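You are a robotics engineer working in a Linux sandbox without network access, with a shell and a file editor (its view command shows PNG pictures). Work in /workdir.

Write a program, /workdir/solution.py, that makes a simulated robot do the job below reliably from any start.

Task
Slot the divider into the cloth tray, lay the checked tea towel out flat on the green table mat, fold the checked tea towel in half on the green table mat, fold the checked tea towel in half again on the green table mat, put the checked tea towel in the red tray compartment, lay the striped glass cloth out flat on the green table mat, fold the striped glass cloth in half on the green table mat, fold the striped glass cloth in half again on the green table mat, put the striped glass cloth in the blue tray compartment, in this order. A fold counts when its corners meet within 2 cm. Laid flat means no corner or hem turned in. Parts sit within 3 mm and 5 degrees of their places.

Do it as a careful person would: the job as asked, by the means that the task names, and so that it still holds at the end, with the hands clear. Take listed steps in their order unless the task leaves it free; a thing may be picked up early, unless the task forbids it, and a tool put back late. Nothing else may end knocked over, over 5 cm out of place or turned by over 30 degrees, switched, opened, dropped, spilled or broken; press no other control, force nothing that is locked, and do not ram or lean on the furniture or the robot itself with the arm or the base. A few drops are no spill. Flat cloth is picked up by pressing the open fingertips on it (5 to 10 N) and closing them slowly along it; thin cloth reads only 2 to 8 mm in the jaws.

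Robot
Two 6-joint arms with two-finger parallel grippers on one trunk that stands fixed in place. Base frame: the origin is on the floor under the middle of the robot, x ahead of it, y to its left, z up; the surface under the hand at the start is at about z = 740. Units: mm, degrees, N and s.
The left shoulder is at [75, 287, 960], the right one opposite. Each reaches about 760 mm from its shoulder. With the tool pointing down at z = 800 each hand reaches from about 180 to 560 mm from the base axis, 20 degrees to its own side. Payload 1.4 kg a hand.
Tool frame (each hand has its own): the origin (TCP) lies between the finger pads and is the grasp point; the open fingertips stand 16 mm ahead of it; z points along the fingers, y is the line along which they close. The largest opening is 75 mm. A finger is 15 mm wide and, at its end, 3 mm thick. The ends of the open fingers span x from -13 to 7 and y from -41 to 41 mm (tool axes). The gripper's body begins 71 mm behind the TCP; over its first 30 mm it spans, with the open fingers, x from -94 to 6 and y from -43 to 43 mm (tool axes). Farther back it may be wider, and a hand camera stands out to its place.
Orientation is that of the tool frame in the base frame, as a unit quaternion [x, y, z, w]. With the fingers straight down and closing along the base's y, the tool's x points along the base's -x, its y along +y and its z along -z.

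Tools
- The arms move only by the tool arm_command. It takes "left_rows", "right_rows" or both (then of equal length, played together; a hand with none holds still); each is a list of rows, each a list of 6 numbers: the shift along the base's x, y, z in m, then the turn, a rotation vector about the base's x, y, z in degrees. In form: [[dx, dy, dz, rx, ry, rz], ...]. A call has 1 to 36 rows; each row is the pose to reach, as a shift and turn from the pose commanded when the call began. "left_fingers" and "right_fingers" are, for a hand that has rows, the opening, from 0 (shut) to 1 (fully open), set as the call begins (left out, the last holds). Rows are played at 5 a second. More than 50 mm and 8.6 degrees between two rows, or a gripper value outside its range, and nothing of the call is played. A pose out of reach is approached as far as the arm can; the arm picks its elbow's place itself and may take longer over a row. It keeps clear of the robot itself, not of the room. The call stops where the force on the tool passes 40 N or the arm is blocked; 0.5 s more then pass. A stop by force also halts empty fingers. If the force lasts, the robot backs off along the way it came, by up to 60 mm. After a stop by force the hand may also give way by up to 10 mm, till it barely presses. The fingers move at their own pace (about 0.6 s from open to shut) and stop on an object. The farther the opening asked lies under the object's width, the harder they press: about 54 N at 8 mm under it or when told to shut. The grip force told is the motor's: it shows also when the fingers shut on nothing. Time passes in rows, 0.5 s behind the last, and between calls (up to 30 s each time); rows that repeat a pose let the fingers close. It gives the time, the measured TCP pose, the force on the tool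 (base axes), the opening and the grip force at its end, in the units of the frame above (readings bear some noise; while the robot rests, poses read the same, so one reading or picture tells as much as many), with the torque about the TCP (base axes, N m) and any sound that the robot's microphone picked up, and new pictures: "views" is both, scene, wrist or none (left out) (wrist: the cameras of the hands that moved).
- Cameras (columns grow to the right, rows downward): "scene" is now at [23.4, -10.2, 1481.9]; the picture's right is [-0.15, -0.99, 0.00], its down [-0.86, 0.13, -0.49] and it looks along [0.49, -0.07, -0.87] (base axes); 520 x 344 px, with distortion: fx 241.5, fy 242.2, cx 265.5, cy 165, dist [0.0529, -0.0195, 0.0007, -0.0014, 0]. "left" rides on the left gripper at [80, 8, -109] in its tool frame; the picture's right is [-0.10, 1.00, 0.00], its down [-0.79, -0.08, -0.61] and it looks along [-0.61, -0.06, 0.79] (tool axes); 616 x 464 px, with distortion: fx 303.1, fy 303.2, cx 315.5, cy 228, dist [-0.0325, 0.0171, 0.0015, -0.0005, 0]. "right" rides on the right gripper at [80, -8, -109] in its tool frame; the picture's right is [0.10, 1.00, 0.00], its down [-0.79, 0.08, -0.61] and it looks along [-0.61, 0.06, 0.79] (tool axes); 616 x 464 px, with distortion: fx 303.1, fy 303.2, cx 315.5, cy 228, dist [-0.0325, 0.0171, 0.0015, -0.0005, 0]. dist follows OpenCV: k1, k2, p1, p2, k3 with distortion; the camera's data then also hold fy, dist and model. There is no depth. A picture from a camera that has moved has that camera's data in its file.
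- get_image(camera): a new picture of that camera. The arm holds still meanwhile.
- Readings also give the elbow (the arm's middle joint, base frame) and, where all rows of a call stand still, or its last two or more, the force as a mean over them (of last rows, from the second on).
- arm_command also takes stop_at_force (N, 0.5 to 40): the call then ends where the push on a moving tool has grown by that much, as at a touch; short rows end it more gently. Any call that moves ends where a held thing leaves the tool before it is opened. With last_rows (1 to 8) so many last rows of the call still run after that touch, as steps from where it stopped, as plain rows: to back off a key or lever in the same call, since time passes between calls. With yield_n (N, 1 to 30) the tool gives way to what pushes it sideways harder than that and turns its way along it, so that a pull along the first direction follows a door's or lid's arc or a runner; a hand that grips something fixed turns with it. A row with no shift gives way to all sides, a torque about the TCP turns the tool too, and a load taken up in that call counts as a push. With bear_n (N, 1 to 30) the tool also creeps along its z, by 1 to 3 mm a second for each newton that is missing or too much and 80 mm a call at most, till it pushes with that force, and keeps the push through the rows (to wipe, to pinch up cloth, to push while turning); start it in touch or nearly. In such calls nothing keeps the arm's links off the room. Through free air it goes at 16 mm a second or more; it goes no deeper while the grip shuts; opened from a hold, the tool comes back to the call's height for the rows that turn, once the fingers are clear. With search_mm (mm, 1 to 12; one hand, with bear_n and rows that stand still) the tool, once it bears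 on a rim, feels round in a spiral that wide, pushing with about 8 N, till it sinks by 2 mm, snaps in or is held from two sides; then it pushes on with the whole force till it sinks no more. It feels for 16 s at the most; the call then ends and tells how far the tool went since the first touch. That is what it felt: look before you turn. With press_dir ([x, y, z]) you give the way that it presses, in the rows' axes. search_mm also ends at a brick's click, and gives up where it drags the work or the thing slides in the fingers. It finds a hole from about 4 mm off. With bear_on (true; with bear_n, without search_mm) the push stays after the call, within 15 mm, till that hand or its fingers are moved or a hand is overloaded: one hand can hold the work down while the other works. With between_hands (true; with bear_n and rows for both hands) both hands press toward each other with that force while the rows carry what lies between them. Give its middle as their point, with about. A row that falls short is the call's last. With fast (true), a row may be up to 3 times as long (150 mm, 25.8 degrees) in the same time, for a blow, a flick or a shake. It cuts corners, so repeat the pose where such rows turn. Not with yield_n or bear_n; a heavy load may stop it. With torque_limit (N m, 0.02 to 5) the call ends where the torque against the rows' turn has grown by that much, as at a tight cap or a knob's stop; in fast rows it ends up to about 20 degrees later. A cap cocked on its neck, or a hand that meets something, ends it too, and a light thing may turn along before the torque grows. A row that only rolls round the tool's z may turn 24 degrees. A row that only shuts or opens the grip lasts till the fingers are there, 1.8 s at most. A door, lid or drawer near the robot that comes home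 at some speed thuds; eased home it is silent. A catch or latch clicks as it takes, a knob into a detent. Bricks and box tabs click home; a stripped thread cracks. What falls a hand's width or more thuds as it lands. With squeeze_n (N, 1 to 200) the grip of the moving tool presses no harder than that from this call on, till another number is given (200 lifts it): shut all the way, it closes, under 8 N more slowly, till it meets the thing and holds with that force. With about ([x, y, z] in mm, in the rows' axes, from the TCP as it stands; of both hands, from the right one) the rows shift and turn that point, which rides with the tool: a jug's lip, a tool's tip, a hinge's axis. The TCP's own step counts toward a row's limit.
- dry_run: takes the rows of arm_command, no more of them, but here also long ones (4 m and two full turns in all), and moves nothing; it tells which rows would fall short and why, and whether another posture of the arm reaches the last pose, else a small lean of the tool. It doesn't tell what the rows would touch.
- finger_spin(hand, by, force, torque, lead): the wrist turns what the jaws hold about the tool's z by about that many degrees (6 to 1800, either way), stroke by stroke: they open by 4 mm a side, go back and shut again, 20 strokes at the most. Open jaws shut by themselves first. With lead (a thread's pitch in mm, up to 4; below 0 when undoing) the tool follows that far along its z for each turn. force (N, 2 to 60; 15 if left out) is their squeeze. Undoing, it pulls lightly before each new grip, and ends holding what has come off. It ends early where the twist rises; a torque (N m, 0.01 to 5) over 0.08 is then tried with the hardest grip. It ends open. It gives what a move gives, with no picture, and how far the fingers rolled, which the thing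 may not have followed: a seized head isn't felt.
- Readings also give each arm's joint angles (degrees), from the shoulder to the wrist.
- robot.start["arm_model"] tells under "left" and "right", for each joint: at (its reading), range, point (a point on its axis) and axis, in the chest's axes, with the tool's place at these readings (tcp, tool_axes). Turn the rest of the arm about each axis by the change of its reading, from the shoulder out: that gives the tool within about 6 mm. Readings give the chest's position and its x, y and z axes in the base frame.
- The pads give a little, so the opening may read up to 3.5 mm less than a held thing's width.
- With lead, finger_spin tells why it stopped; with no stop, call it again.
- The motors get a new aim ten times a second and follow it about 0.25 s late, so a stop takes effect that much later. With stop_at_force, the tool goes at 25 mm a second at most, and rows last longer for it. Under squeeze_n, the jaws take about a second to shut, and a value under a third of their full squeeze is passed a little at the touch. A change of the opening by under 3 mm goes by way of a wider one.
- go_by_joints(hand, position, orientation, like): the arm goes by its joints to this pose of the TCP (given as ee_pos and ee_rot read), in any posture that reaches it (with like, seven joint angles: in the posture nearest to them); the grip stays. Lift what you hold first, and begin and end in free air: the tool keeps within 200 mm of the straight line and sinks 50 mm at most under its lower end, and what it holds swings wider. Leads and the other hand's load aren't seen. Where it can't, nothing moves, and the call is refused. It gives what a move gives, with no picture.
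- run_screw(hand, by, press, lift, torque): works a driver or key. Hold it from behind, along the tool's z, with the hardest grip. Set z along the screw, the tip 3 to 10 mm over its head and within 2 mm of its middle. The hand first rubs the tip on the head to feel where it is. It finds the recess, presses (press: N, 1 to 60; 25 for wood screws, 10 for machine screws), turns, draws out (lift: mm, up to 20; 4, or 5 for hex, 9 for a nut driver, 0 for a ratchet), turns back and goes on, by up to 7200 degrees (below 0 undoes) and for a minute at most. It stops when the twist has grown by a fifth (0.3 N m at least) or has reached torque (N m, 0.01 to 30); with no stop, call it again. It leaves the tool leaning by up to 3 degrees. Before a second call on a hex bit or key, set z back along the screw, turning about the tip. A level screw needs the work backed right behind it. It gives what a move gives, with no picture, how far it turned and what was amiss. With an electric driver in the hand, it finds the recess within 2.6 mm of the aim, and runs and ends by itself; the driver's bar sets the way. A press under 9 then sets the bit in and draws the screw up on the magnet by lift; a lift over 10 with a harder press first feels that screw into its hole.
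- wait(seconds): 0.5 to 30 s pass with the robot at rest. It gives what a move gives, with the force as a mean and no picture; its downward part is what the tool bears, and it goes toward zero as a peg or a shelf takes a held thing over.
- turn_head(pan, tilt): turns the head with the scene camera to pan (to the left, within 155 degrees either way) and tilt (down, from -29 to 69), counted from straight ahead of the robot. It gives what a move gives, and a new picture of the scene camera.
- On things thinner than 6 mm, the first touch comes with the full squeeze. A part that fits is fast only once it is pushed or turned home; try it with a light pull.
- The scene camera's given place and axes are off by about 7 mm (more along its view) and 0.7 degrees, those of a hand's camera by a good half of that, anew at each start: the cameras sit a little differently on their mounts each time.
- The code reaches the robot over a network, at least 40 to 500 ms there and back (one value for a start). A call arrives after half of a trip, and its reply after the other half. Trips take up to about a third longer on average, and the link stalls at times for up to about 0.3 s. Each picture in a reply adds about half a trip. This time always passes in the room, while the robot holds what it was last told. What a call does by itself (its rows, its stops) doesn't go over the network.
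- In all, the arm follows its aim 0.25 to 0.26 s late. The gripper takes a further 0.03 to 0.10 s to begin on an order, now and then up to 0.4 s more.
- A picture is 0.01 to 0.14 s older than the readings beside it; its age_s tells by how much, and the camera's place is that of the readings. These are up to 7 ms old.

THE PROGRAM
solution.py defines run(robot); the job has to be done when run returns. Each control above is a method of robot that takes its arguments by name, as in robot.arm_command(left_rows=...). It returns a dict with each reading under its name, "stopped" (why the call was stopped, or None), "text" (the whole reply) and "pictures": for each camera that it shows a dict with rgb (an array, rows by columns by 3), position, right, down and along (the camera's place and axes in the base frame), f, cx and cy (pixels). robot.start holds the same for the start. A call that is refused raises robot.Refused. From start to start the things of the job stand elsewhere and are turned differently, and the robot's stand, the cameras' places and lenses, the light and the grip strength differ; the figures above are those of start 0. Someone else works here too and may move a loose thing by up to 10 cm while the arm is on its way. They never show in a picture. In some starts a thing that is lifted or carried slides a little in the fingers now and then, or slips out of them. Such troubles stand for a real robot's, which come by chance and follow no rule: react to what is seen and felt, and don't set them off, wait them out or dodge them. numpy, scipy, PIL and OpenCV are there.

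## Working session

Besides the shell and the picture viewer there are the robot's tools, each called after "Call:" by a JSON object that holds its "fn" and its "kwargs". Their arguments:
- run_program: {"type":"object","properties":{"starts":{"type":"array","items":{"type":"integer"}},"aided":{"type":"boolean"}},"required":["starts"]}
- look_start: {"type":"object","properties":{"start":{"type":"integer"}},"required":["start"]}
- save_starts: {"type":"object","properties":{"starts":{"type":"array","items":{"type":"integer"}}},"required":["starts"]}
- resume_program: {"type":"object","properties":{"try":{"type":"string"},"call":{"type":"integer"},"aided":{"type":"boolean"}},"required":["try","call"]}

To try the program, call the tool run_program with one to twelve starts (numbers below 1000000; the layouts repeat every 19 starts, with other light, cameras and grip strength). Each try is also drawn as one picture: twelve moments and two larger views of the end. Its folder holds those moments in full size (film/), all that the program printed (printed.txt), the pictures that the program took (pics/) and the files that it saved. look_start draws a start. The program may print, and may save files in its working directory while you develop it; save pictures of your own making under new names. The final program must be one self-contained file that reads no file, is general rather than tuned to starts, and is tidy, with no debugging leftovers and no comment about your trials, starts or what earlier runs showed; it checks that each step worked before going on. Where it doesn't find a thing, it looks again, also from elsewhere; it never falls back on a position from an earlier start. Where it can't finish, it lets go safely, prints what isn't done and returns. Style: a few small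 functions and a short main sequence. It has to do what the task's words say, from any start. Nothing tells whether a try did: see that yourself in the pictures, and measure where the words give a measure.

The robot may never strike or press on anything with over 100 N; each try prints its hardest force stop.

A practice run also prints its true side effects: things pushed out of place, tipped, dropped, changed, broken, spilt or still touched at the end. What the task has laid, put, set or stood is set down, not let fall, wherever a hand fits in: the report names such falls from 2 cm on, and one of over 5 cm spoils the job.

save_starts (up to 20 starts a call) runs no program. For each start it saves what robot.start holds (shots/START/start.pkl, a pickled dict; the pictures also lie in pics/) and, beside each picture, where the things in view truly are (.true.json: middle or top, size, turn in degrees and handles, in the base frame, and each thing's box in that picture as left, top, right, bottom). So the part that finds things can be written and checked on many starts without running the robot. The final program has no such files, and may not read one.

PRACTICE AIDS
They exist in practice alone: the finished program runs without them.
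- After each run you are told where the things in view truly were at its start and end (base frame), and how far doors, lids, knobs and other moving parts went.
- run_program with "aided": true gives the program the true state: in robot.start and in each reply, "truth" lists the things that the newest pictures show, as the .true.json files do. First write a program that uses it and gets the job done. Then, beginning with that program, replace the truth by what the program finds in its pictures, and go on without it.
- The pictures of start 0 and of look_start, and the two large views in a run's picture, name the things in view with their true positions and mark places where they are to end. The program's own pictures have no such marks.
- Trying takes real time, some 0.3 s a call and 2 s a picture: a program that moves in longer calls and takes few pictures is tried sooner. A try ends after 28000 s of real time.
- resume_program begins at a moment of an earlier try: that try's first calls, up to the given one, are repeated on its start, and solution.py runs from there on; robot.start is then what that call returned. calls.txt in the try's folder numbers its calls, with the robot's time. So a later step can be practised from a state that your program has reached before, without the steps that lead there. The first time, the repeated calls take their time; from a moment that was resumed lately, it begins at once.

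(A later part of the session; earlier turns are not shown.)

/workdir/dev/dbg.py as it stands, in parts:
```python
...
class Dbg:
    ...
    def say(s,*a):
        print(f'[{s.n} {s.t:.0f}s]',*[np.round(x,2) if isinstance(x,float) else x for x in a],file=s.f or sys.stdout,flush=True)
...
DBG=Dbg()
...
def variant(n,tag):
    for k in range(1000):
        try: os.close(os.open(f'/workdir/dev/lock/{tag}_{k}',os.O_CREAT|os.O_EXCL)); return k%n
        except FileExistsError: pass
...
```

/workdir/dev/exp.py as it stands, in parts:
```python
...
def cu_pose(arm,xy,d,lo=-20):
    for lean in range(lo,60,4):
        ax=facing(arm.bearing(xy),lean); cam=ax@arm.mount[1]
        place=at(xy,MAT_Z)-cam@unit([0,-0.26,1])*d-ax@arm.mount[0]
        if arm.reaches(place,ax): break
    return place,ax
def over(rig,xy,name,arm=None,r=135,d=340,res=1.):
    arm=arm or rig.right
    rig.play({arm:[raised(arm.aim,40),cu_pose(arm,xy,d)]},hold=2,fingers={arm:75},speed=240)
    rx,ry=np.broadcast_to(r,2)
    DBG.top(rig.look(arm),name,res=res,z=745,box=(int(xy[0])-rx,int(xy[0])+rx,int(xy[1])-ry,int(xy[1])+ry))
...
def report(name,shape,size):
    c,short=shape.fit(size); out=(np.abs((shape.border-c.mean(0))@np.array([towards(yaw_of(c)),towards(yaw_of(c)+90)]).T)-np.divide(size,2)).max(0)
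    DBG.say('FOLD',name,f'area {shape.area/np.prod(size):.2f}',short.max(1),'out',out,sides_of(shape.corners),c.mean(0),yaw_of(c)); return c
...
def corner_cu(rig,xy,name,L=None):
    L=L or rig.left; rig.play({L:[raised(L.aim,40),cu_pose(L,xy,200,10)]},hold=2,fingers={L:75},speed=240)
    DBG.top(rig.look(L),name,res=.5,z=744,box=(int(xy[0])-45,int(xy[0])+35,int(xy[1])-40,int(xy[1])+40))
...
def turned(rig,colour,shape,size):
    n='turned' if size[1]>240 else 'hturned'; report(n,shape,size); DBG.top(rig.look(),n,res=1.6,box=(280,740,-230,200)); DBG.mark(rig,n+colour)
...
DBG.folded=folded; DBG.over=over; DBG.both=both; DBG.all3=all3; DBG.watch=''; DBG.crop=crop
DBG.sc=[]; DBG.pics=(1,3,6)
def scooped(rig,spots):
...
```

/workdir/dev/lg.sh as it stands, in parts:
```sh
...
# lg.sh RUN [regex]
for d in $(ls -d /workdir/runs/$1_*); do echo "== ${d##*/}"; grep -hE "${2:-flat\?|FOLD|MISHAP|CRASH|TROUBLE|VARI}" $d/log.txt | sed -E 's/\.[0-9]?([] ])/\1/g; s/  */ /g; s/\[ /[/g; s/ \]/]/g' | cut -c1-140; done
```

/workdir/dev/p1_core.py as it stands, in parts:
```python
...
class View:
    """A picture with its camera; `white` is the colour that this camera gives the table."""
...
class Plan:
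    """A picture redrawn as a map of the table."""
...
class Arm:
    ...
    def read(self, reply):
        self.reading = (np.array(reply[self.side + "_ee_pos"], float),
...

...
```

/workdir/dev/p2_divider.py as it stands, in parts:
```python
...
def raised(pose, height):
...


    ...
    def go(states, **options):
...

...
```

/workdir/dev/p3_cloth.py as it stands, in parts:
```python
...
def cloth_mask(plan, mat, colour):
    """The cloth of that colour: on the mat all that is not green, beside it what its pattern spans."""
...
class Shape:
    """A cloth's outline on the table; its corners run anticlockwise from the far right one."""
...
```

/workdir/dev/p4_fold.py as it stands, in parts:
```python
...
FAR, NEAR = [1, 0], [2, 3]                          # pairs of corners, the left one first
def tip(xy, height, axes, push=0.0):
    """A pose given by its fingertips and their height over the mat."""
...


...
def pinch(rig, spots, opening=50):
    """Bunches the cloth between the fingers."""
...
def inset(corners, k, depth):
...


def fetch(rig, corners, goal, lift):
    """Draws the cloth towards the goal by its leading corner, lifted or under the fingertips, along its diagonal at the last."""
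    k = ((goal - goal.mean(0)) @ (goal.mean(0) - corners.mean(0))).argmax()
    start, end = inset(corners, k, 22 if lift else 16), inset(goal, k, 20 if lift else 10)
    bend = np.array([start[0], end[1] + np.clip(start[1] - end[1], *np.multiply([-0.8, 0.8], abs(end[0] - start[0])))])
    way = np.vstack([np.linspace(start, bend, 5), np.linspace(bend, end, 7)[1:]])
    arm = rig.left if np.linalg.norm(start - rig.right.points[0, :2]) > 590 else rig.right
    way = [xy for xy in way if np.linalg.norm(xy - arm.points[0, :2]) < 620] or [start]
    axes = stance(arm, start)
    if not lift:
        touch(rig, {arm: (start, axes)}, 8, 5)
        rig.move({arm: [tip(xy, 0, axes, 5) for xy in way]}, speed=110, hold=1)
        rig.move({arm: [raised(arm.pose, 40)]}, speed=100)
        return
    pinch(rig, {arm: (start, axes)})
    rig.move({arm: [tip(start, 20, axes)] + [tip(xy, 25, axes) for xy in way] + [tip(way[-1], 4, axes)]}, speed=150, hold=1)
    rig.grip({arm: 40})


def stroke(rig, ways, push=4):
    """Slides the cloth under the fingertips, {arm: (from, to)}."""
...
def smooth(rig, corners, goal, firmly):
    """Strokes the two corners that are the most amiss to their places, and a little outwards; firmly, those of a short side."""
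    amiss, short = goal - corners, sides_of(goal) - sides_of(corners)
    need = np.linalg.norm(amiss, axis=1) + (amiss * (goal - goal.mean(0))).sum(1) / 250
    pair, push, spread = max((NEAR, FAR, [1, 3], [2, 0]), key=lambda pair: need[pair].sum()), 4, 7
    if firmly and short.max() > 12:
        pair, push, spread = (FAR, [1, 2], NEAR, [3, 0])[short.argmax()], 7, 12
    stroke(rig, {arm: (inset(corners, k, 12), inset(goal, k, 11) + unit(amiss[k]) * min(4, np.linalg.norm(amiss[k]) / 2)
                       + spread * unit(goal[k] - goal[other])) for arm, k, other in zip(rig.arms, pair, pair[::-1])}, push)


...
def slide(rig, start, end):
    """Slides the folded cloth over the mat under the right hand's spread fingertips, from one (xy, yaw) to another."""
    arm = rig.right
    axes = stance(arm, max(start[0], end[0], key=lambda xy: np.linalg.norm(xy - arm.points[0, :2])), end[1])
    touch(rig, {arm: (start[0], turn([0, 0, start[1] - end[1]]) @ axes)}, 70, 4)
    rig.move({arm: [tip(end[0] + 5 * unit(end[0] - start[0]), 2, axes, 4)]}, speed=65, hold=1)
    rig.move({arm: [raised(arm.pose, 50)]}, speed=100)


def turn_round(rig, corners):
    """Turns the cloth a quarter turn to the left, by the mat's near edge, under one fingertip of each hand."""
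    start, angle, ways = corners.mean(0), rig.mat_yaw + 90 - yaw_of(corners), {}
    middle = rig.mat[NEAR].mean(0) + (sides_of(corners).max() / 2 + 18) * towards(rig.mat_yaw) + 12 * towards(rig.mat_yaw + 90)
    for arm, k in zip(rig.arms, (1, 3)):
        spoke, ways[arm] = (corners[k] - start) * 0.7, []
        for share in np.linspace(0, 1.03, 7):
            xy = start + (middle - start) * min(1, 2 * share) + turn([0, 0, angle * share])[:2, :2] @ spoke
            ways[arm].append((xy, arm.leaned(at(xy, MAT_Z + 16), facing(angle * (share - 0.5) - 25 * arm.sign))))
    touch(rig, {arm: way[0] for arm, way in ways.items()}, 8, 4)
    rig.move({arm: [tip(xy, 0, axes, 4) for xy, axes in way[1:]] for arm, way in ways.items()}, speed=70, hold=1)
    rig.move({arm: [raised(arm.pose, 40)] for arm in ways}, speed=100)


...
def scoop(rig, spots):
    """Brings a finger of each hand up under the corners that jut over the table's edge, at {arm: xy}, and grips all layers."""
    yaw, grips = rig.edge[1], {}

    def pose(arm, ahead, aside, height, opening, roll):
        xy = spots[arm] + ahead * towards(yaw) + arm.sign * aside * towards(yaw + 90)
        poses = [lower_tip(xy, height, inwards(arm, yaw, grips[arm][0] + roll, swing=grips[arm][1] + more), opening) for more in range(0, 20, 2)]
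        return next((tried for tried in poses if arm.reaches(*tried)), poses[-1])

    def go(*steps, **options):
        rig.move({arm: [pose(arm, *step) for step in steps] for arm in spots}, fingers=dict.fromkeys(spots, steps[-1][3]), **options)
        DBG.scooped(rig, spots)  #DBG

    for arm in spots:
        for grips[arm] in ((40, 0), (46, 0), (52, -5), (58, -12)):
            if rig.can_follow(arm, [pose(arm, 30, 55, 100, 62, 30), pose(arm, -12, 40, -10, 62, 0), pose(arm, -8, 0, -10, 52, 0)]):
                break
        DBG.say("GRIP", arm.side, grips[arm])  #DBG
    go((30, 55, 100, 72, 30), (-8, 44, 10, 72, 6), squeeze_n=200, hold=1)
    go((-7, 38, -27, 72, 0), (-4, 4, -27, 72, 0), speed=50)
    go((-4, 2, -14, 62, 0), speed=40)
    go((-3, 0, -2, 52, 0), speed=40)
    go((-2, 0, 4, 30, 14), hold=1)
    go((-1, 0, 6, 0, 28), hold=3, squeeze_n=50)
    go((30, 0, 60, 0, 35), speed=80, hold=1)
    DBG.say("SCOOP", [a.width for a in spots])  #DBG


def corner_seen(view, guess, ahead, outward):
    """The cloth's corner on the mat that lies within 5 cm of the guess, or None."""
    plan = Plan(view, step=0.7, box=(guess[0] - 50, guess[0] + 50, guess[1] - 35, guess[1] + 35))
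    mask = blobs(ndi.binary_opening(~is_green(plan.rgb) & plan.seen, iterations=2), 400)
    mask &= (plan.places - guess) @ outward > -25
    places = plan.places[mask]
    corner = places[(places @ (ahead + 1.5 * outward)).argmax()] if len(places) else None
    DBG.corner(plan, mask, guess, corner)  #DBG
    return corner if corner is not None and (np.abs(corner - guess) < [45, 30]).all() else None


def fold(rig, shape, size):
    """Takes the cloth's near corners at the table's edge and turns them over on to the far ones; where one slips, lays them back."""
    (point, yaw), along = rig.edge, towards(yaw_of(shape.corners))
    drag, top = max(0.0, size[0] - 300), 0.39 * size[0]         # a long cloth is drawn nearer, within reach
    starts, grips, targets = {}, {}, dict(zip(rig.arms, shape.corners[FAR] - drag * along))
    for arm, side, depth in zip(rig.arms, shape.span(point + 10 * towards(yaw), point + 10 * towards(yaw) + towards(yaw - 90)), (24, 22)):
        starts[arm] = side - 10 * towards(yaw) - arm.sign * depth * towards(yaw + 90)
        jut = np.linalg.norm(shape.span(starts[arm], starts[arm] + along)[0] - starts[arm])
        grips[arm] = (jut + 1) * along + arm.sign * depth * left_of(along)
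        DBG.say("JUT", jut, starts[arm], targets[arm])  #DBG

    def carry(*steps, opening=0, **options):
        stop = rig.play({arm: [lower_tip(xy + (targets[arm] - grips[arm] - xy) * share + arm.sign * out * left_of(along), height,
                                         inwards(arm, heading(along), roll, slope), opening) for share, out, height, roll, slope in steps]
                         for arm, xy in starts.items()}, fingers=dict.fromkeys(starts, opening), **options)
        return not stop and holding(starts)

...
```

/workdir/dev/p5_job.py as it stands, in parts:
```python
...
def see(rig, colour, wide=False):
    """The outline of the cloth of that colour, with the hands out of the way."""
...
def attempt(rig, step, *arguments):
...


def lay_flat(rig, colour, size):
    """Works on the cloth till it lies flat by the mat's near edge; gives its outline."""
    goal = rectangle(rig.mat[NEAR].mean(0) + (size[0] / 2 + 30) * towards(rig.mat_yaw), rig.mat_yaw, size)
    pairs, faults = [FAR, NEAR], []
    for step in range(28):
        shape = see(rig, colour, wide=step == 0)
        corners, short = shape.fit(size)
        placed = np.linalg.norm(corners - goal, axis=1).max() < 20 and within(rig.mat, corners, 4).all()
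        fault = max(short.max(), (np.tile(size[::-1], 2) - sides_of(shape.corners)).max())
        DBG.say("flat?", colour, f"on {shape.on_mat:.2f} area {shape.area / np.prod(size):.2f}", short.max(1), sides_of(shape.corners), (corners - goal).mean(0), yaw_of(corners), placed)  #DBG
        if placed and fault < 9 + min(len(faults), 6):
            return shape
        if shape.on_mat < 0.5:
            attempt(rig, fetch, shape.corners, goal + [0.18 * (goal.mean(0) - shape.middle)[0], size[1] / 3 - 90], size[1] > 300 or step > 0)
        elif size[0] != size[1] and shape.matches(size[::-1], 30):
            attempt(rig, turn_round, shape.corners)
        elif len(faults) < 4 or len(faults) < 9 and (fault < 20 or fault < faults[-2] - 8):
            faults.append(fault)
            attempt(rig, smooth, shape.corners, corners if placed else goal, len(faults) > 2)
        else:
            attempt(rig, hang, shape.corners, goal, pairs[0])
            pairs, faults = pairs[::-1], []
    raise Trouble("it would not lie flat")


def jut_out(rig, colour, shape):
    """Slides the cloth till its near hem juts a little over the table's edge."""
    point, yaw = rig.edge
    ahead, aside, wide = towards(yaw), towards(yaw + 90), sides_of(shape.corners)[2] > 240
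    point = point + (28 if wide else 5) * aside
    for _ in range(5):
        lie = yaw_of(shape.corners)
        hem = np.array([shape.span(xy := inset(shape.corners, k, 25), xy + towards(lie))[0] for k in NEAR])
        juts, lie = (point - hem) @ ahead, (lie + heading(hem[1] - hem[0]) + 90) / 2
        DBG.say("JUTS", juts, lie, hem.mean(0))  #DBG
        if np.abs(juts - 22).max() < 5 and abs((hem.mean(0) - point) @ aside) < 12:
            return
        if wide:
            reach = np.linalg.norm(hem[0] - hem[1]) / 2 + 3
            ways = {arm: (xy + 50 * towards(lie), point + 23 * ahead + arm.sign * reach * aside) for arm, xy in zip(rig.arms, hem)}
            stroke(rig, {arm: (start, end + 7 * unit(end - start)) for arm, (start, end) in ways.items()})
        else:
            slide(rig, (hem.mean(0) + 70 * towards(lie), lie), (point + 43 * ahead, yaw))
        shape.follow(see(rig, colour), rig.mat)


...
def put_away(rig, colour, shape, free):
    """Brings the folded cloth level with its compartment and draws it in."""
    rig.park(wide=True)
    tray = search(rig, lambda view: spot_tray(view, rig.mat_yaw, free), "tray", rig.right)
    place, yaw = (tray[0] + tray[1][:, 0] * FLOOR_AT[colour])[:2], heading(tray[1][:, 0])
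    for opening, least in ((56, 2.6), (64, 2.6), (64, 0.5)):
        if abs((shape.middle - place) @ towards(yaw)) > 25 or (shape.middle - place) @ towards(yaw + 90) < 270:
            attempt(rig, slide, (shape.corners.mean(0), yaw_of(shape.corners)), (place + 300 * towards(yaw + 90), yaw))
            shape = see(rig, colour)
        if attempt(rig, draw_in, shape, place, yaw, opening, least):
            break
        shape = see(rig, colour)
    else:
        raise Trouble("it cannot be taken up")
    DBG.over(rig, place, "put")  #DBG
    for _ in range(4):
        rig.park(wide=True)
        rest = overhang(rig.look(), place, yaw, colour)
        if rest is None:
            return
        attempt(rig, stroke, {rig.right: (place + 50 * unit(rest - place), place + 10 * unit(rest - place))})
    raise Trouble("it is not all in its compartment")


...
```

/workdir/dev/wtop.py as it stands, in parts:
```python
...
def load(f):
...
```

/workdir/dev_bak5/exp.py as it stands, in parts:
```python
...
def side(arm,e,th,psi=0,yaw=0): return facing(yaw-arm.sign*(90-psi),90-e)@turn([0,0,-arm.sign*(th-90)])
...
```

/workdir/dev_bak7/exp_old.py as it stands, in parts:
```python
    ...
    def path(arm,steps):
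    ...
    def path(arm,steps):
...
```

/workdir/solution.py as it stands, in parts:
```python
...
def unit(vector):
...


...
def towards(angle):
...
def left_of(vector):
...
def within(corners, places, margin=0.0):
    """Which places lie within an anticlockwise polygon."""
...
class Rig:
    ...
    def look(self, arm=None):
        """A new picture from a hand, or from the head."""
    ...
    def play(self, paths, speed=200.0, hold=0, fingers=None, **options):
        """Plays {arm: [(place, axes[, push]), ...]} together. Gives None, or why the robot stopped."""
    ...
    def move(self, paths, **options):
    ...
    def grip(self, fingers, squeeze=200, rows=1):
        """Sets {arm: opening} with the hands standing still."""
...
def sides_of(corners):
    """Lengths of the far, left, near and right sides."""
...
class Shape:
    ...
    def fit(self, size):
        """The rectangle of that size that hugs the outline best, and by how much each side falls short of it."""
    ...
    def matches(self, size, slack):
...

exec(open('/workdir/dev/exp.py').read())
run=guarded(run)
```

View /workdir/v.png

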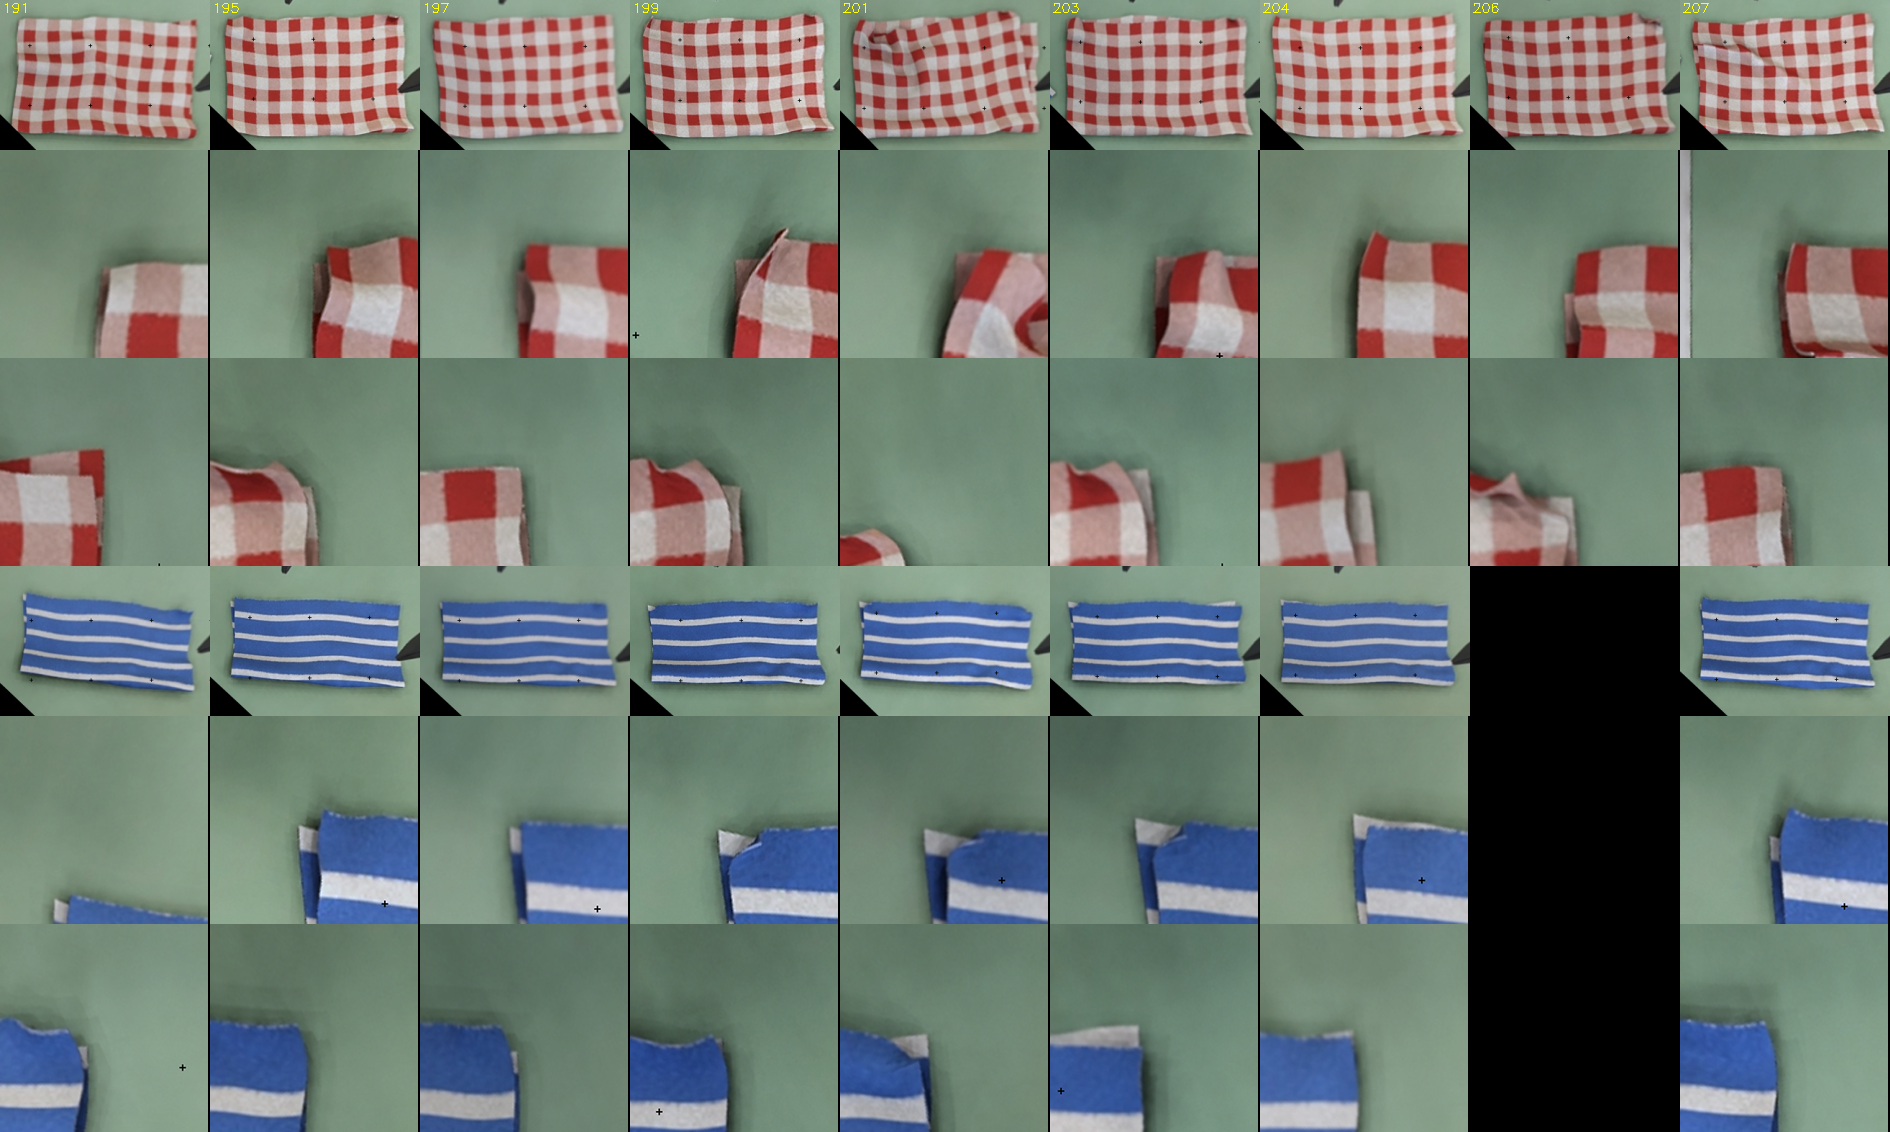

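```bash
cd /workdir; cat > dev/pick.py <<'E'
import cv2,glob,numpy as np,sys
# pick.py RUN start:name:k,name:k ... one row per argument
rows=[]
for a in sys.argv[2:]:
    s,*specs=a.split(',');d=glob.glob(f'/workdir/runs/{sys.argv[1]}_start{s}')[0]; ims=[]
    for sp in specs:
        n,k,*sc=sp.split(':'); im=cv2.imread(sorted(glob.glob(d+f'/x_*_{n}.png'))[int(k)])
        if sc: im=cv2.resize(im,None,fx=float(sc[0]),fy=float(sc[0]),interpolation=cv2.INTER_CUBIC)
        ims.append(im)
    H=max(i.shape[0] for i in ims); r=np.hstack([np.pad(i,((0,H-i.shape[0]),(0,2),(0,0))) for i in ims]).copy(); cv2.putText(r,s,(2,12),0,.45,(0,255,255),1); rows.append(r)
W=max(r.shape[1] for r in rows); cv2.imwrite('/workdir/v.png',np.vstack([np.pad(r,((0,2),(0,W-r.shape[1]),(0,0))) for r in rows]))
E
python3 dev/pick.py 084 199,scoop:0,landed:0:1.6,hcl:0,hcr:0 197,scoop:0,landed:0:1.6,hcl:0,hcr:0 203,scoop:2,landed:2:1.6,hcl:1,hcr:1
```

```text
(no output)
```

View /workdir/v.png

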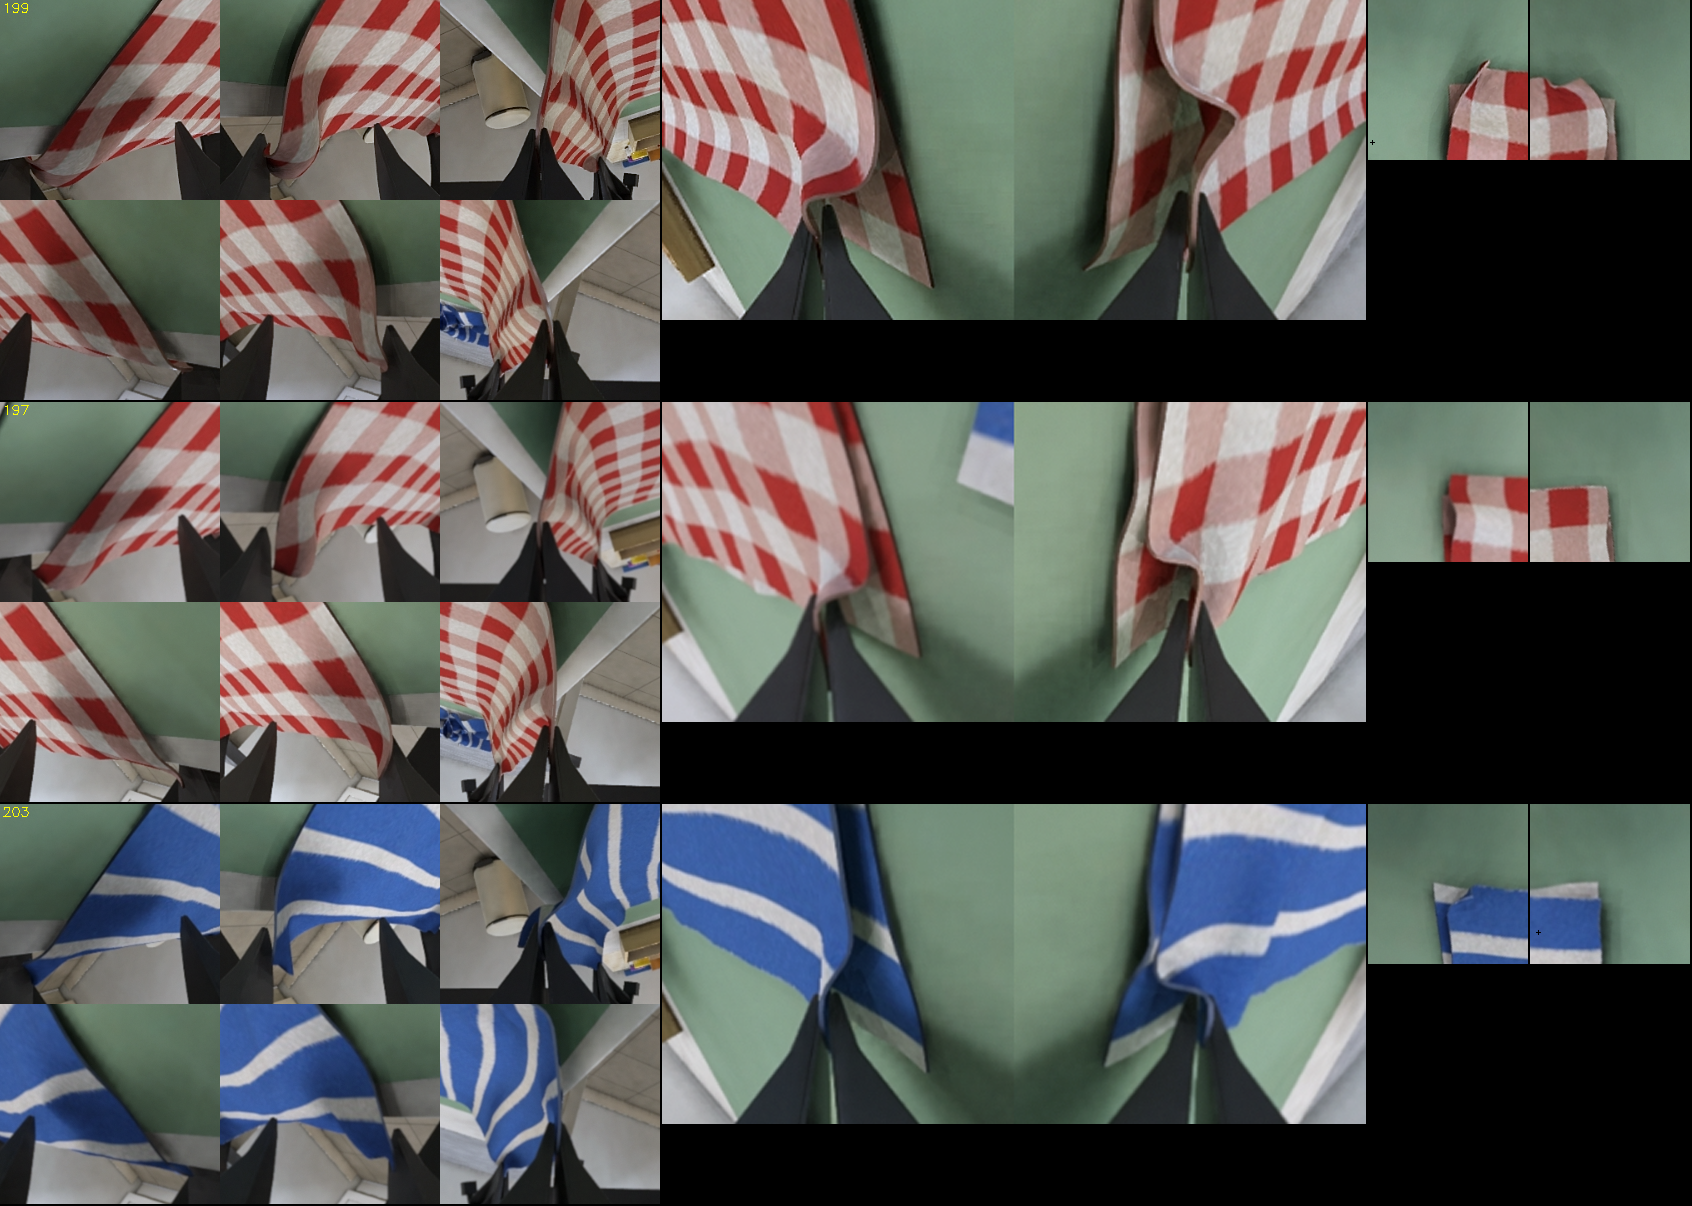

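```bash
cd /workdir; d=runs/084_start206; n=$(grep -n "flat? blue" $d/log.txt | head -1 | cut -d: -f1); sed -n "$n,$((n+12))p" $d/log.txt | cut -c1-190; ls $d/x_*_top.png | tr '\n' ' ' | sed 's#runs/084_start206/##g' | cut -c1-900; grep -h "flat? blue" runs/084_*/log.txt | grep "on 0.[0-4]" | cut -c1-150
```

```text
[284 500s] flat? blue on 0.00 area 0.52 [106.1  87.6  49.3 106.1] [218.5 180.6 224.  182.5] [-33.4 303.4] -6.02 False
[285 505s]   . touch |l [467.9 208.6 785. ] e[0. 1. 3.] Fz-2 w7.8 t-0.2 
[286 506s]   . touch |l [467.7 208.8 768.1] e[-0.2  1.2  3.1] Fz-0 w7.8 t-0.2 
[287 507s]   . touch |l [465.9 207.5 756.1] e[-2.2  1.1 -2.9] Fz4 w7.6 t0.0 
[288 512s]   . fetch |l [457.   14.6 756.9] e[-57.2 101.6  -0.1] Fz17 w6.7 t5.5 
[289 514s]   . fetch |l [454.8  12.3 791.6] e[-2.2 -2.3 -5.3] Fz0 w7.6 t5.4 
[290 518s]   . see.park |l [324.6 356.6 953.6] e[ 0.5  0.4 -6.4] Fz-0 w7.6 t0.3 |r [ 321.7 -356.3  962.5] e[-2.4 -0.2  2.5] Fz1 w75.1 t0.2 
[291 518s] flat? blue on 0.00 area 0.55 [96.  96.  58.5 85.8] [221.1 173.7 236.7 184.4] [-30.6 362. ] -0.48 False
[292 520s]   . touch |l [463.6 208.1 786.1] e[-0.8 -3.5  4.1] Fz1 w50.1 t-0.2 
[293 522s]   . touch |l [464.4 208.9 767.8] e[-0.  -2.7  2.8] Fz2 w50.1 t-0.2 
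[294 523s]   . touch |l [462.2 211.7 755.4] e[-2.2 -2.6 -3.6] Fz5 w49.7 t-0.2 
[295 528s]   . pinch.grip |l [463.  215.5 755.5] e[-1.4  1.3 -3.5] Fz5 w11.9 t0.4 
[296 529s]   . pinch.grip |l [462.6 215.5 755.7] e[-1.8  1.3 -3.3] Fz5 w9.0 t0.4 
x_081_top.png x_090_top.png x_097_top.png x_104_top.png x_114_top.png x_121_top.png x_134_top.png x_141_top.png x_148_top.png x_156_top.png x_165_top.png x_172_top.png x_197_top.png x_213_top.png x_222_top.png x_247_top.png x_263_top.png x_284_top.png x_291_top.png x_300_top.png x_307_top.png x_314_top.png x_321_top.png x_328_top.png x_343_top.png x_350_top.png x_357_top.png x_364_top.png x_371_top.png x_384_top.png x_391_top.png x_398_top.png x_405_top.png x_412_top.png x_431_top.png x_438_top.png x_445_top.png x_452_top.png x_459_top.png x_472_top.png x_479_top.png x_486_top.png x_496_top.png x_503_top.png x_516_top.png 
[274 549s] flat? blue on 0.03 area 0.54 [ 58.1 103.7 103.7  81.9] [247.6 164.3 228.6 169. ] [-92.8 319. ] 10.54 False
[240 439s] flat? blue on 0.02 area 0.55 [94.  88.7 49.3 94. ] [241.4 163.1 230.9 179.7] [-32.7 306.6] -4.22 False
[248 445s] flat? blue on 0.01 area 0.53 [91.4 90.1 50.5 91.4] [235.9 174.1 224.4 187.6] [-33.8 305. ] -4.0 False
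[268 446s] flat? blue on 0.00 area 0.52 [105.4  92.1  51.  105.4] [212.2 166.4 233.3 180.5] [-35.3 304.3] -5.06 False
[233 393s] flat? blue on 0.01 area 0.54 [106.8 106.8  53.9  76.3] [233.9 174.7 214.6 186.5] [-28.  353.3] -5.59 False
[240 423s] flat? blue on 0.05 area 0.61 [101.3  59.2  50.4 101.3] [260.8 206.1 250.3 143.7] [-46.9 296.1] -13.94 False
[281 496s] flat? blue on 0.00 area 0.51 [109.7  86.1  55.2 109.7] [213.7 179.5 212.6 180. ] [-34.6 299.8] -5.39 False
[284 500s] flat? blue on 0.00 area 0.52 [106.1  87.6  49.3 106.1] [218.5 180.6 224.  182.5] [-33.4 303.4] -6.02 False
[291 518s] flat? blue on 0.00 area 0.55 [96.  96.  58.5 85.8] [221.1 173.7 236.7 184.4] [-30.6 362. ] -0.48 False
[274 475s] flat? blue on 0.01 area 0.53 [98.4 89.6 52.  98.4] [236.7 170.  226.5 178.1] [-31.1 304.5] -3.94 False
```

```bash
cd /workdir; python3 - <<'E'
import cv2,numpy as np,glob,pickle,sys
sys.path.insert(0,'dev')
exec(open('dev/p1_core.py').read()); exec(open('dev/p3_cloth.py').read())
import dbg
ims=[]
for run,ns in (('084_start206',(284,291,300)),('084_start195',(240,247)),('084_start201',(233,240))):
    for n in ns:
        f=glob.glob(f'runs/{run}/v_{n}_scene.pkl')
        if not f: continue
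        d=pickle.load(open(f[0],'rb')); v=View.__new__(View); v.__dict__.update(d)
        p=Plan(v,step=1.5,box=(250,640,-150,440)); m=cloth_mask(p,d['mat'],'blue'); im=p.rgb.copy(); im[m^ndi.binary_erosion(m)]=(0,255,255)
        s=Shape(p,m,d['mat'])
        for k in range(4): cv2.drawMarker(im,tuple(int(x) for x in ((s.corners[k]-p.origin)/p.step)[::-1]),(255,0,0),0,9)
        ims.append(im[::-1,::-1,::-1])
while len(ims)%4: ims.append(ims[0]*0)
cv2.imwrite('v.png',np.vstack([np.hstack(ims[i:i+4]) for i in range(0,len(ims),4)]))
E
```

```text
(no output)
```

View /workdir/v.png

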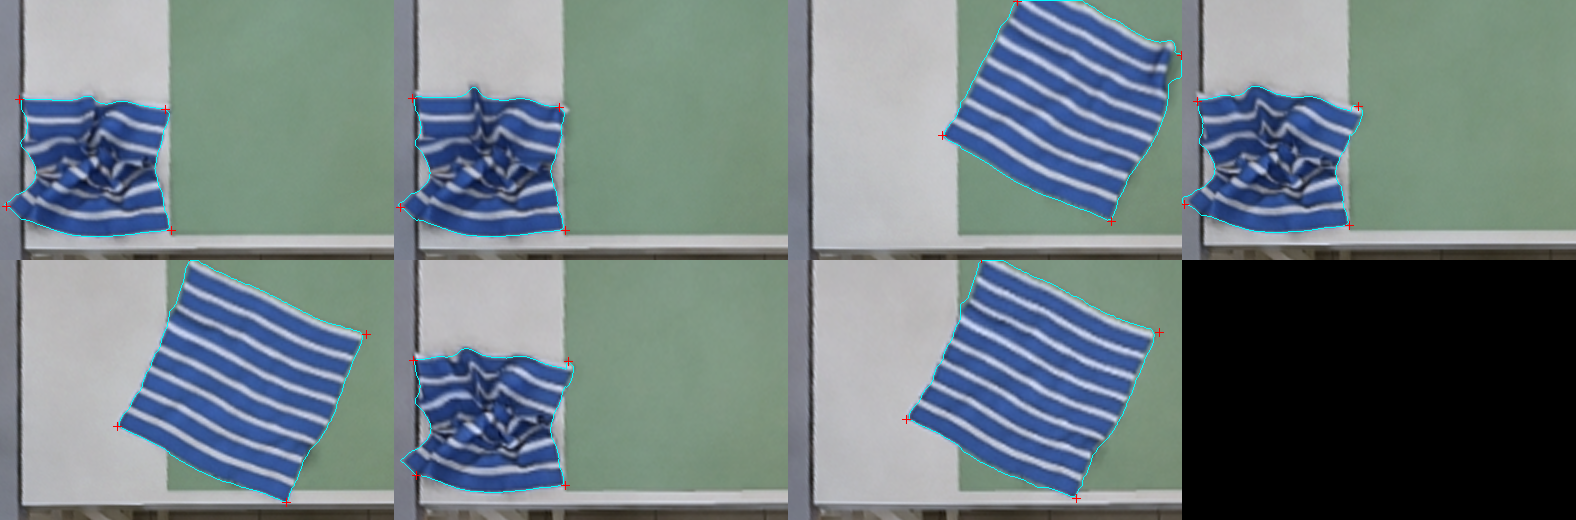

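```bash
cd /workdir; for s in 191 195 197 199 201 203 204 207; do echo "$s: $(grep -E "\] (JUTS|JUT |FOLD .?turned)" runs/084_start$s/log.txt | sed -E 's/^\[[0-9]+ [0-9]+s\] //; s/FOLD (.?turned).*/\1/; s/JUT ([0-9]+).*/=\1/; s/JUTS \[ *([-0-9]+)\.?[0-9]* +([-0-9]+)\.?[0-9]* *\] ([-0-9]+).*/(\1,\2 a\3)/' | tr '\n' ' ')"; done; grep -E "slide|JUTS" runs/084_start207/log.txt | tail -16 | cut -c1-120
```

```text
191: turned turned (-48,-37 a-2) (17,22 a-1) =17 =23 hturned (-42,-26 a-5) (20,23 a0) =20 =23 (-57,-56 a-0) (17,21 a-0) =17 =21 hturned (-40,-40 a-2) (24,19 a1) =24 =19 
195: turned (-50,-40 a-1) (13,18 a-0) (21,24 a-0) =21 =24 hturned (-38,-34 a-1) (22,21 a0) =22 =21 (-45,-45 a1) (18,25 a-0) =18 =25 hturned (-35,-35 a-1) (28,24 a1) (29,24 a1) (29,26 a1) (29,26 a1) =29 =26 
197: turned (-39,-30 a-1) (18,21 a-0) =18 =21 hturned (-37,-33 a-1) (22,21 a0) =23 =19 (-43,-44 a1) (19,22 a0) =19 =22 hturned (-36,-32 a-3) (23,20 a1) =23 =20 
199: turned (-42,-31 a-1) (14,17 a0) (24,23 a0) =24 =23 hturned (-41,-38 a-0) (23,21 a1) =21 =19 (-49,-49 a1) (20,25 a0) =20 =25 hturned (-36,-37 a0) (24,20 a2) =24 =20 
201: turned (-54,-42 a-1) (19,21 a0) =19 =20 hturned (-45,-42 a-0) (21,20 a1) =21 =20 (-45,-49 a2) (22,25 a0) =22 =25 hturned (-43,-29 a-9) (20,20 a1) =21 =20 
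203: turned (-37,-31 a-0) (23,18 a2) =23 =18 hturned (-44,-39 a-0) (16,22 a-1) (20,25 a-1) =19 =25 (-54,-55 a1) (22,20 a2) =22 =20 hturned (-43,-40 a-2) (19,17 a1) =19 =17 
204: turned (-42,-36 a-0) (18,18 a0) =18 =18 hturned (-51,-38 a-4) (21,21 a0) =22 =18 (-65,-57 a-1) (22,22 a0) =22 =22 hturned (-42,-39 a-1) (24,20 a2) =23 =20 
207: turned (-38,-32 a-0) (21,19 a0) =19 =19 hturned (-35,-35 a-0) (20,17 a0) =20 =17 (-46,-49 a1) (18,23 a-0) =18 =23 hturned (-35,-39 a0) (27,22 a1) (33,28 a1) (33,28 a1) (34,29 a1) =32 =27 
[343 600s]   . slide |r [329.  -25.3 761.1] e[9.6 1.  2.1] Fz5 w70.0 t0.4 
[344 602s]   . slide |r [328.8 -26.6 807.3] e[-0.1 -1.3 -3.8] Fz-2 w70.0 t0.2 
[346 605s] JUTS [27.8 22.1] 1.55 [249.4 -28.7]
[350 612s]   . slide |r [325.1 -25.4 760.8] e[ 5.3 -1.7  1.8] Fz7 w70.4 t0.0 
[351 614s]   . slide |r [323.9 -24.4 807.9] e[-1.2  1.  -2.9] Fz-2 w70.1 t-0.2 
[353 617s] JUTS [33.8 28.1] 1.54 [243.4 -28.4]
[357 624s]   . slide |r [323.4 -27.2 761. ] e[-5.8 -2.1  2. ] Fz5 w70.1 t-0.3 
[358 626s]   . slide |r [321.7 -27.8 807.6] e[-1.7 -0.6 -3.4] Fz-2 w70.3 t-0.5 
[360 629s] JUTS [33.6 28.2] 1.39 [243.4 -27.6]
[364 636s]   . slide |r [324.5 -27.8 761.2] e[-4.8 -1.9  2.2] Fz5 w70.1 t-0.2 
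[365 638s]   . slide |r [323.5 -28.8 807.9] e[-1.  -1.  -3.3] Fz1 w70.2 t-0.5 
[367 641s] JUTS [34.2 29.2] 1.1 [242.6 -26.4]
[371 648s]   . slide |r [324.6 -26.1 761.2] e[-4.6  0.7  2.2] Fz3 w70.2 t0.1 
[372 650s]   . slide |r [324.4 -27.1 807.3] e[-0.2 -0.9 -3.9] Fz-0 w70.2 t-0.2 
[412 711s]   . slide |r [ 419.  -128.4  762. ] e[9.2 7.  3. ] Fz5 w70.0 t1.3 
[413 713s]   . slide |r [ 418.5 -130.2  809.9] e[-0.5 -1.8 -2.1] Fz-2 w70.1 t1.2 
```

```bash
cd /workdir; cp -r dev dev_bak8; python3 - <<'E'
import re
def sub(f,a,b):
    s=open(f).read(); assert s.count(a)==1,(f,a,s.count(a)); open(f,'w').write(s.replace(a,b))
f='dev/p4_fold.py'
sub(f,'''    pinch(rig, {arm: (start, axes)})
    rig.move({arm: [tip(start, 20, axes)] + [tip(xy, 25, axes) for xy in way] + [tip(way[-1], 4, axes)]}, speed=150, hold=1)
    rig.grip({arm: 40})
''','''    pinch(rig, {arm: (start, axes)})
    back = way[-1] - 20 * unit(way[-1] - start)         # trailing back keeps the corner from tucking under
    rig.move({arm: [tip(xy, 40, axes) for xy in [start] + way] + [tip(way[-1], 22, axes), tip(back, 4, axes)]}, speed=150, hold=1)
    rig.grip({arm: 40})
''')
sub(f,'''    start, end = inset(corners, k, 22 if lift else 16), inset(goal, k, 20 if lift else 10)
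''','''    lift = lift or not within(rig.mat, corners[k], 3)    # a corner would catch on the mat's edge
    start, end = inset(corners, k, 24 if lift else 16), inset(goal, k, 10)
''')
sub(f,'''    """Strokes the two corners that are the most amiss to their places, and a little outwards; firmly, those of a short side."""''',
'''    """Strokes the two corners that are the most amiss to their places, and a little outwards; firmly, those of a pleated hem."""''')
sub(f,'''    if firmly and short.max() > 12:
        pair, push, spread = (FAR, [1, 2], NEAR, [3, 0])[short.argmax()], 7, 12
    stroke(rig, {arm: (inset(corners, k, 12), inset(goal, k, 11) + unit(amiss[k]) * min(4, np.linalg.norm(amiss[k]) / 2)
                       + spread * unit(goal[k] - goal[other])) for arm, k, other in zip(rig.arms, pair, pair[::-1])}, push)
''','''    if firmly and short[::2].max() > 12:
        pair, push, spread = FAR if short[0] > short[2] else NEAR, 7, 12
    ways = {}
    for arm, k, other in zip(rig.arms, pair, pair[::-1]):
        way = np.array([inset(corners, k, 12), inset(goal, k, 11) + spread * unit(goal[k] - goal[other])
                        + unit(amiss[k]) * min(4, np.linalg.norm(amiss[k]) / 2)])
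        beyond = np.linalg.norm(way - arm.points[0, :2], axis=1).max() - 635
        ways[arm] = way + 1.1 * max(beyond, 0) * unit(goal[3] - goal[0])
    stroke(rig, ways, push)
''')
sub(f,'''    rig.move({arm: [tip(end[0] + 5 * unit(end[0] - start[0]), 2, axes, 4)]}, speed=65, hold=1)
''','''    lag = min(10, 4 + np.linalg.norm(end[0] - start[0]) / 3)
    rig.move({arm: [tip(end[0] + lag * unit(end[0] - start[0]), 2, axes, 4)]}, speed=65, hold=1)
''')
sub(f,"(sides_of(corners).max() / 2 + 18) * towards(rig.mat_yaw) + 12 *","(sides_of(corners).max() / 2 + 12) * towards(rig.mat_yaw) + 18 *")
sub(f,"spoke, ways[arm] = (corners[k] - start) * 0.7, []","spoke, ways[arm] = (corners[k] - start) * (DBG.spoke if sides_of(corners).max() > 350 else 0.7), []")
sub(f,"go((-7, 38, -27, 72, 0), (-4, 4, -27, 72, 0), speed=50)","go((-7, 42, -38, 72, 0), (-4, 3, -38, 72, 0), speed=55)")
sub(f,"box=(guess[0] - 50, guess[0] + 50, guess[1] - 35, guess[1] + 35)","box=(guess[0] - 50, guess[0] + 50, guess[1] - 45, guess[1] + 45)")
sub(f,"< [45, 30]).all()","< [45, 40]).all()")
sub(f,"grips[arm] = (jut + 1) * along + arm.sign * depth * left_of(along)","grips[arm] = (jut + 1 + 0.05 * drag) * along + arm.sign * (depth - 2) * left_of(along)")
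f='dev/p5_job.py'
sub(f,"size[1] > 300 or step > 0)","size[1] > 300 or step % 2)")
sub(f,"elif size[0] != size[1] and shape.matches(size[::-1], 30):","elif sides_of(shape.corners)[1::2].min() > size[0] + 60:")
sub(f,".max() < 20 and within(rig.mat, corners, 4).all()",".max() < 30 and within(rig.mat, corners, 4).all()")
sub(f,"if np.abs(juts - 22).max() < 5 and","if np.abs(juts - 20).max() < 5 and")
sub(f,"point + 23 * ahead + arm.sign * reach * aside)","point + 30 * ahead + arm.sign * reach * aside)")
sub(f,"end + 7 * unit(end - start)","end + 13 * unit(end - start)")
sub(f,"(point + 43 * ahead, yaw))","(point + 50 * ahead, yaw))")
sub(f,'''            attempt(rig, turn_round, shape.corners)
            shape = see(rig, colour)
            DBG.turned(rig, colour, shape, size[::-1])  #DBG
        if shape.matches((long, short), 25) and''','''            attempt(rig, turn_round, shape.corners)
            shape = see(rig, colour)
            DBG.turned(rig, colour, shape, size[::-1])  #DBG
        for _ in range(3):
            if sides_of(shape.corners)[::2].min() > short - 15:
                break
            attempt(rig, smooth, shape.corners, shape.fit((long, short))[0], True)
            shape = see(rig, colour)
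            DBG.spreaded(rig, colour, shape, (long, short))  #DBG
        if shape.matches((long, short), 30) and''')
sub(f,'''    DBG.over(rig, place, "put")  #DBG
''','''    DBG.put(rig, place, yaw, colour)  #DBG
''')
f='dev/exp.py'
sub(f,"cu_pose(L,xy,200,10)","cu_pose(L,xy,200,-22)")
sub(f,"DBG.pics=(1,3,6)","DBG.pics=(1,3)")
open(f,'a').write('''
def spreaded(rig,colour,shape,size):
    report('spread',shape,size); DBG.top(rig.look(),'spread',res=1.6,box=(280,740,-230,200))
def put(rig,place,yaw,colour):
    over(rig,place,'put'); xy=place+62*towards(yaw)+(92 if colour=='red' else 65)*towards(yaw+90); R=rig.right
    rig.play({R:[raised(R.aim,10),cu_pose(R,xy,240,-22)]},hold=2,speed=240)
    DBG.top(rig.look(R),'pcorner',res=.5,z=750,box=(int(xy[0])-45,int(xy[0])+35,int(xy[1])-40,int(xy[1])+40))
DBG.spreaded=spreaded; DBG.put=put
''')
open('dev/e46.py','w').write('''exec(open('/workdir/dev/exp.py').read())
_run=run
slot_divider=lambda rig: None
@guarded
def run(robot):
    v=DBG.variant(2,'w'); DBG.spoke=(.7,.88)[v]; _w=DBG.wrap
    def wrap_(r): p=_w(r); DBG.say('TAG',f's{DBG.spoke}'); return p
    DBG.wrap=wrap_
    _run(robot)
''')
E
cat dev/build.py; python3 dev/build.py dev/e46.py; python3 -c "
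import ast;ast.parse(open('/workdir/solution.py').read())"; grep -n "def spot_tray" -A32 dev/p2_divider.py
```

```text
import sys,glob,re
parts=sorted(glob.glob('/workdir/dev/p[0-9]_*.py'))
if sys.argv[1]=='final':
    s='\n\n'.join(open(p).read() for p in parts)
    s=''.join(l for l in s.splitlines(True) if '#DBG' not in l)
    open('/workdir/solution.py','w').write(s)
else:
    s='\n\n'.join(open(p).read() for p in parts)
    s="import sys; sys.path.insert(0,'/workdir/dev')\nfrom dbg import DBG\n"+s
    open('/workdir/dev/full.py','w').write(s)
    if sys.argv[1]!='lib':
        if sys.argv[1]!='dev': s+='\n\n'+open(sys.argv[1]).read()
        open('/workdir/solution.py','w').write(s)
57:def spot_tray(view, yaw, colours=("red", "blue")):
58-    plan, middles = Plan(view, FLOOR_Z, box=(250, 890, -640, -100)), []
59-    for colour in colours:
60-        plain = ndi.distance_transform_edt(dyed(plan.rgb, colour, 1.9) & plan.seen) * plan.step > 35
61-        if not plain.any():
62-            return None
63-        middles.append(plan.places[plain].mean(0))
64-    yaw = heading(middles[0] - middles[1]) if len(middles) == 2 else yaw
65-    middle = np.mean([m - FLOOR_AT[c] * towards(yaw) for c, m in zip(colours, middles)], 0)
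66-    return fit_tray(view, (at(middle, FLOOR_Z), turn([0, 0, yaw])), colours)
67-
68-
69-def is_dark_wood(rgb):
70-    r, g, b = cv2.GaussianBlur(rgb.astype(np.float32), (0, 0), 0.8).transpose(2, 0, 1) + 2
71-    return (g < 85) & (r > 1.02 * g) & (r < 2 * g) & (r > 1.22 * b) & (g > b)
72-
73-
74-def off_tray(view, rays, tray):
75-    shell = tray[0] + (BOX * [TRAY_INSIDE[0] + 12, TRAY_INSIDE[1] + 12, RIM_Z - TABLE_Z] + 14 * UP) @ tray[1].T
76-    return beyond(view, rays, shell) > 1.5
77-
78-
79-def fit_divider(view, guess, spread, tray=None):
80-    """The divider's pose (its middle) from its dark outline, leaving out what may be the tray's wall; or None."""
81-    points, _, inner, outer = outline(view.rgb, blobs(ndi.binary_opening(is_dark_wood(view.rgb)), 60), 3.0)
82-    if len(points) < 40:
83-        return None
84-    rays = view.rays(points)
85-    near = np.abs(beyond(view, rays, guess[0] + BOX * DIVIDER @ guess[1].T)) < 4 + 4500 / np.linalg.norm(guess[0] - view.place)
86-    rays = thinned(rays[near & (outer.max(1) > 1.25 * inner.max(1)) & (tray is None or off_tray(view, rays, tray))])
87-    if len(rays) < 40:
88-        return None
89-    pose, miss = fit_pose(lambda place, axes: beyond(view, rays, place + BOX * DIVIDER @ axes.T), guess, np.array(spread))
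```

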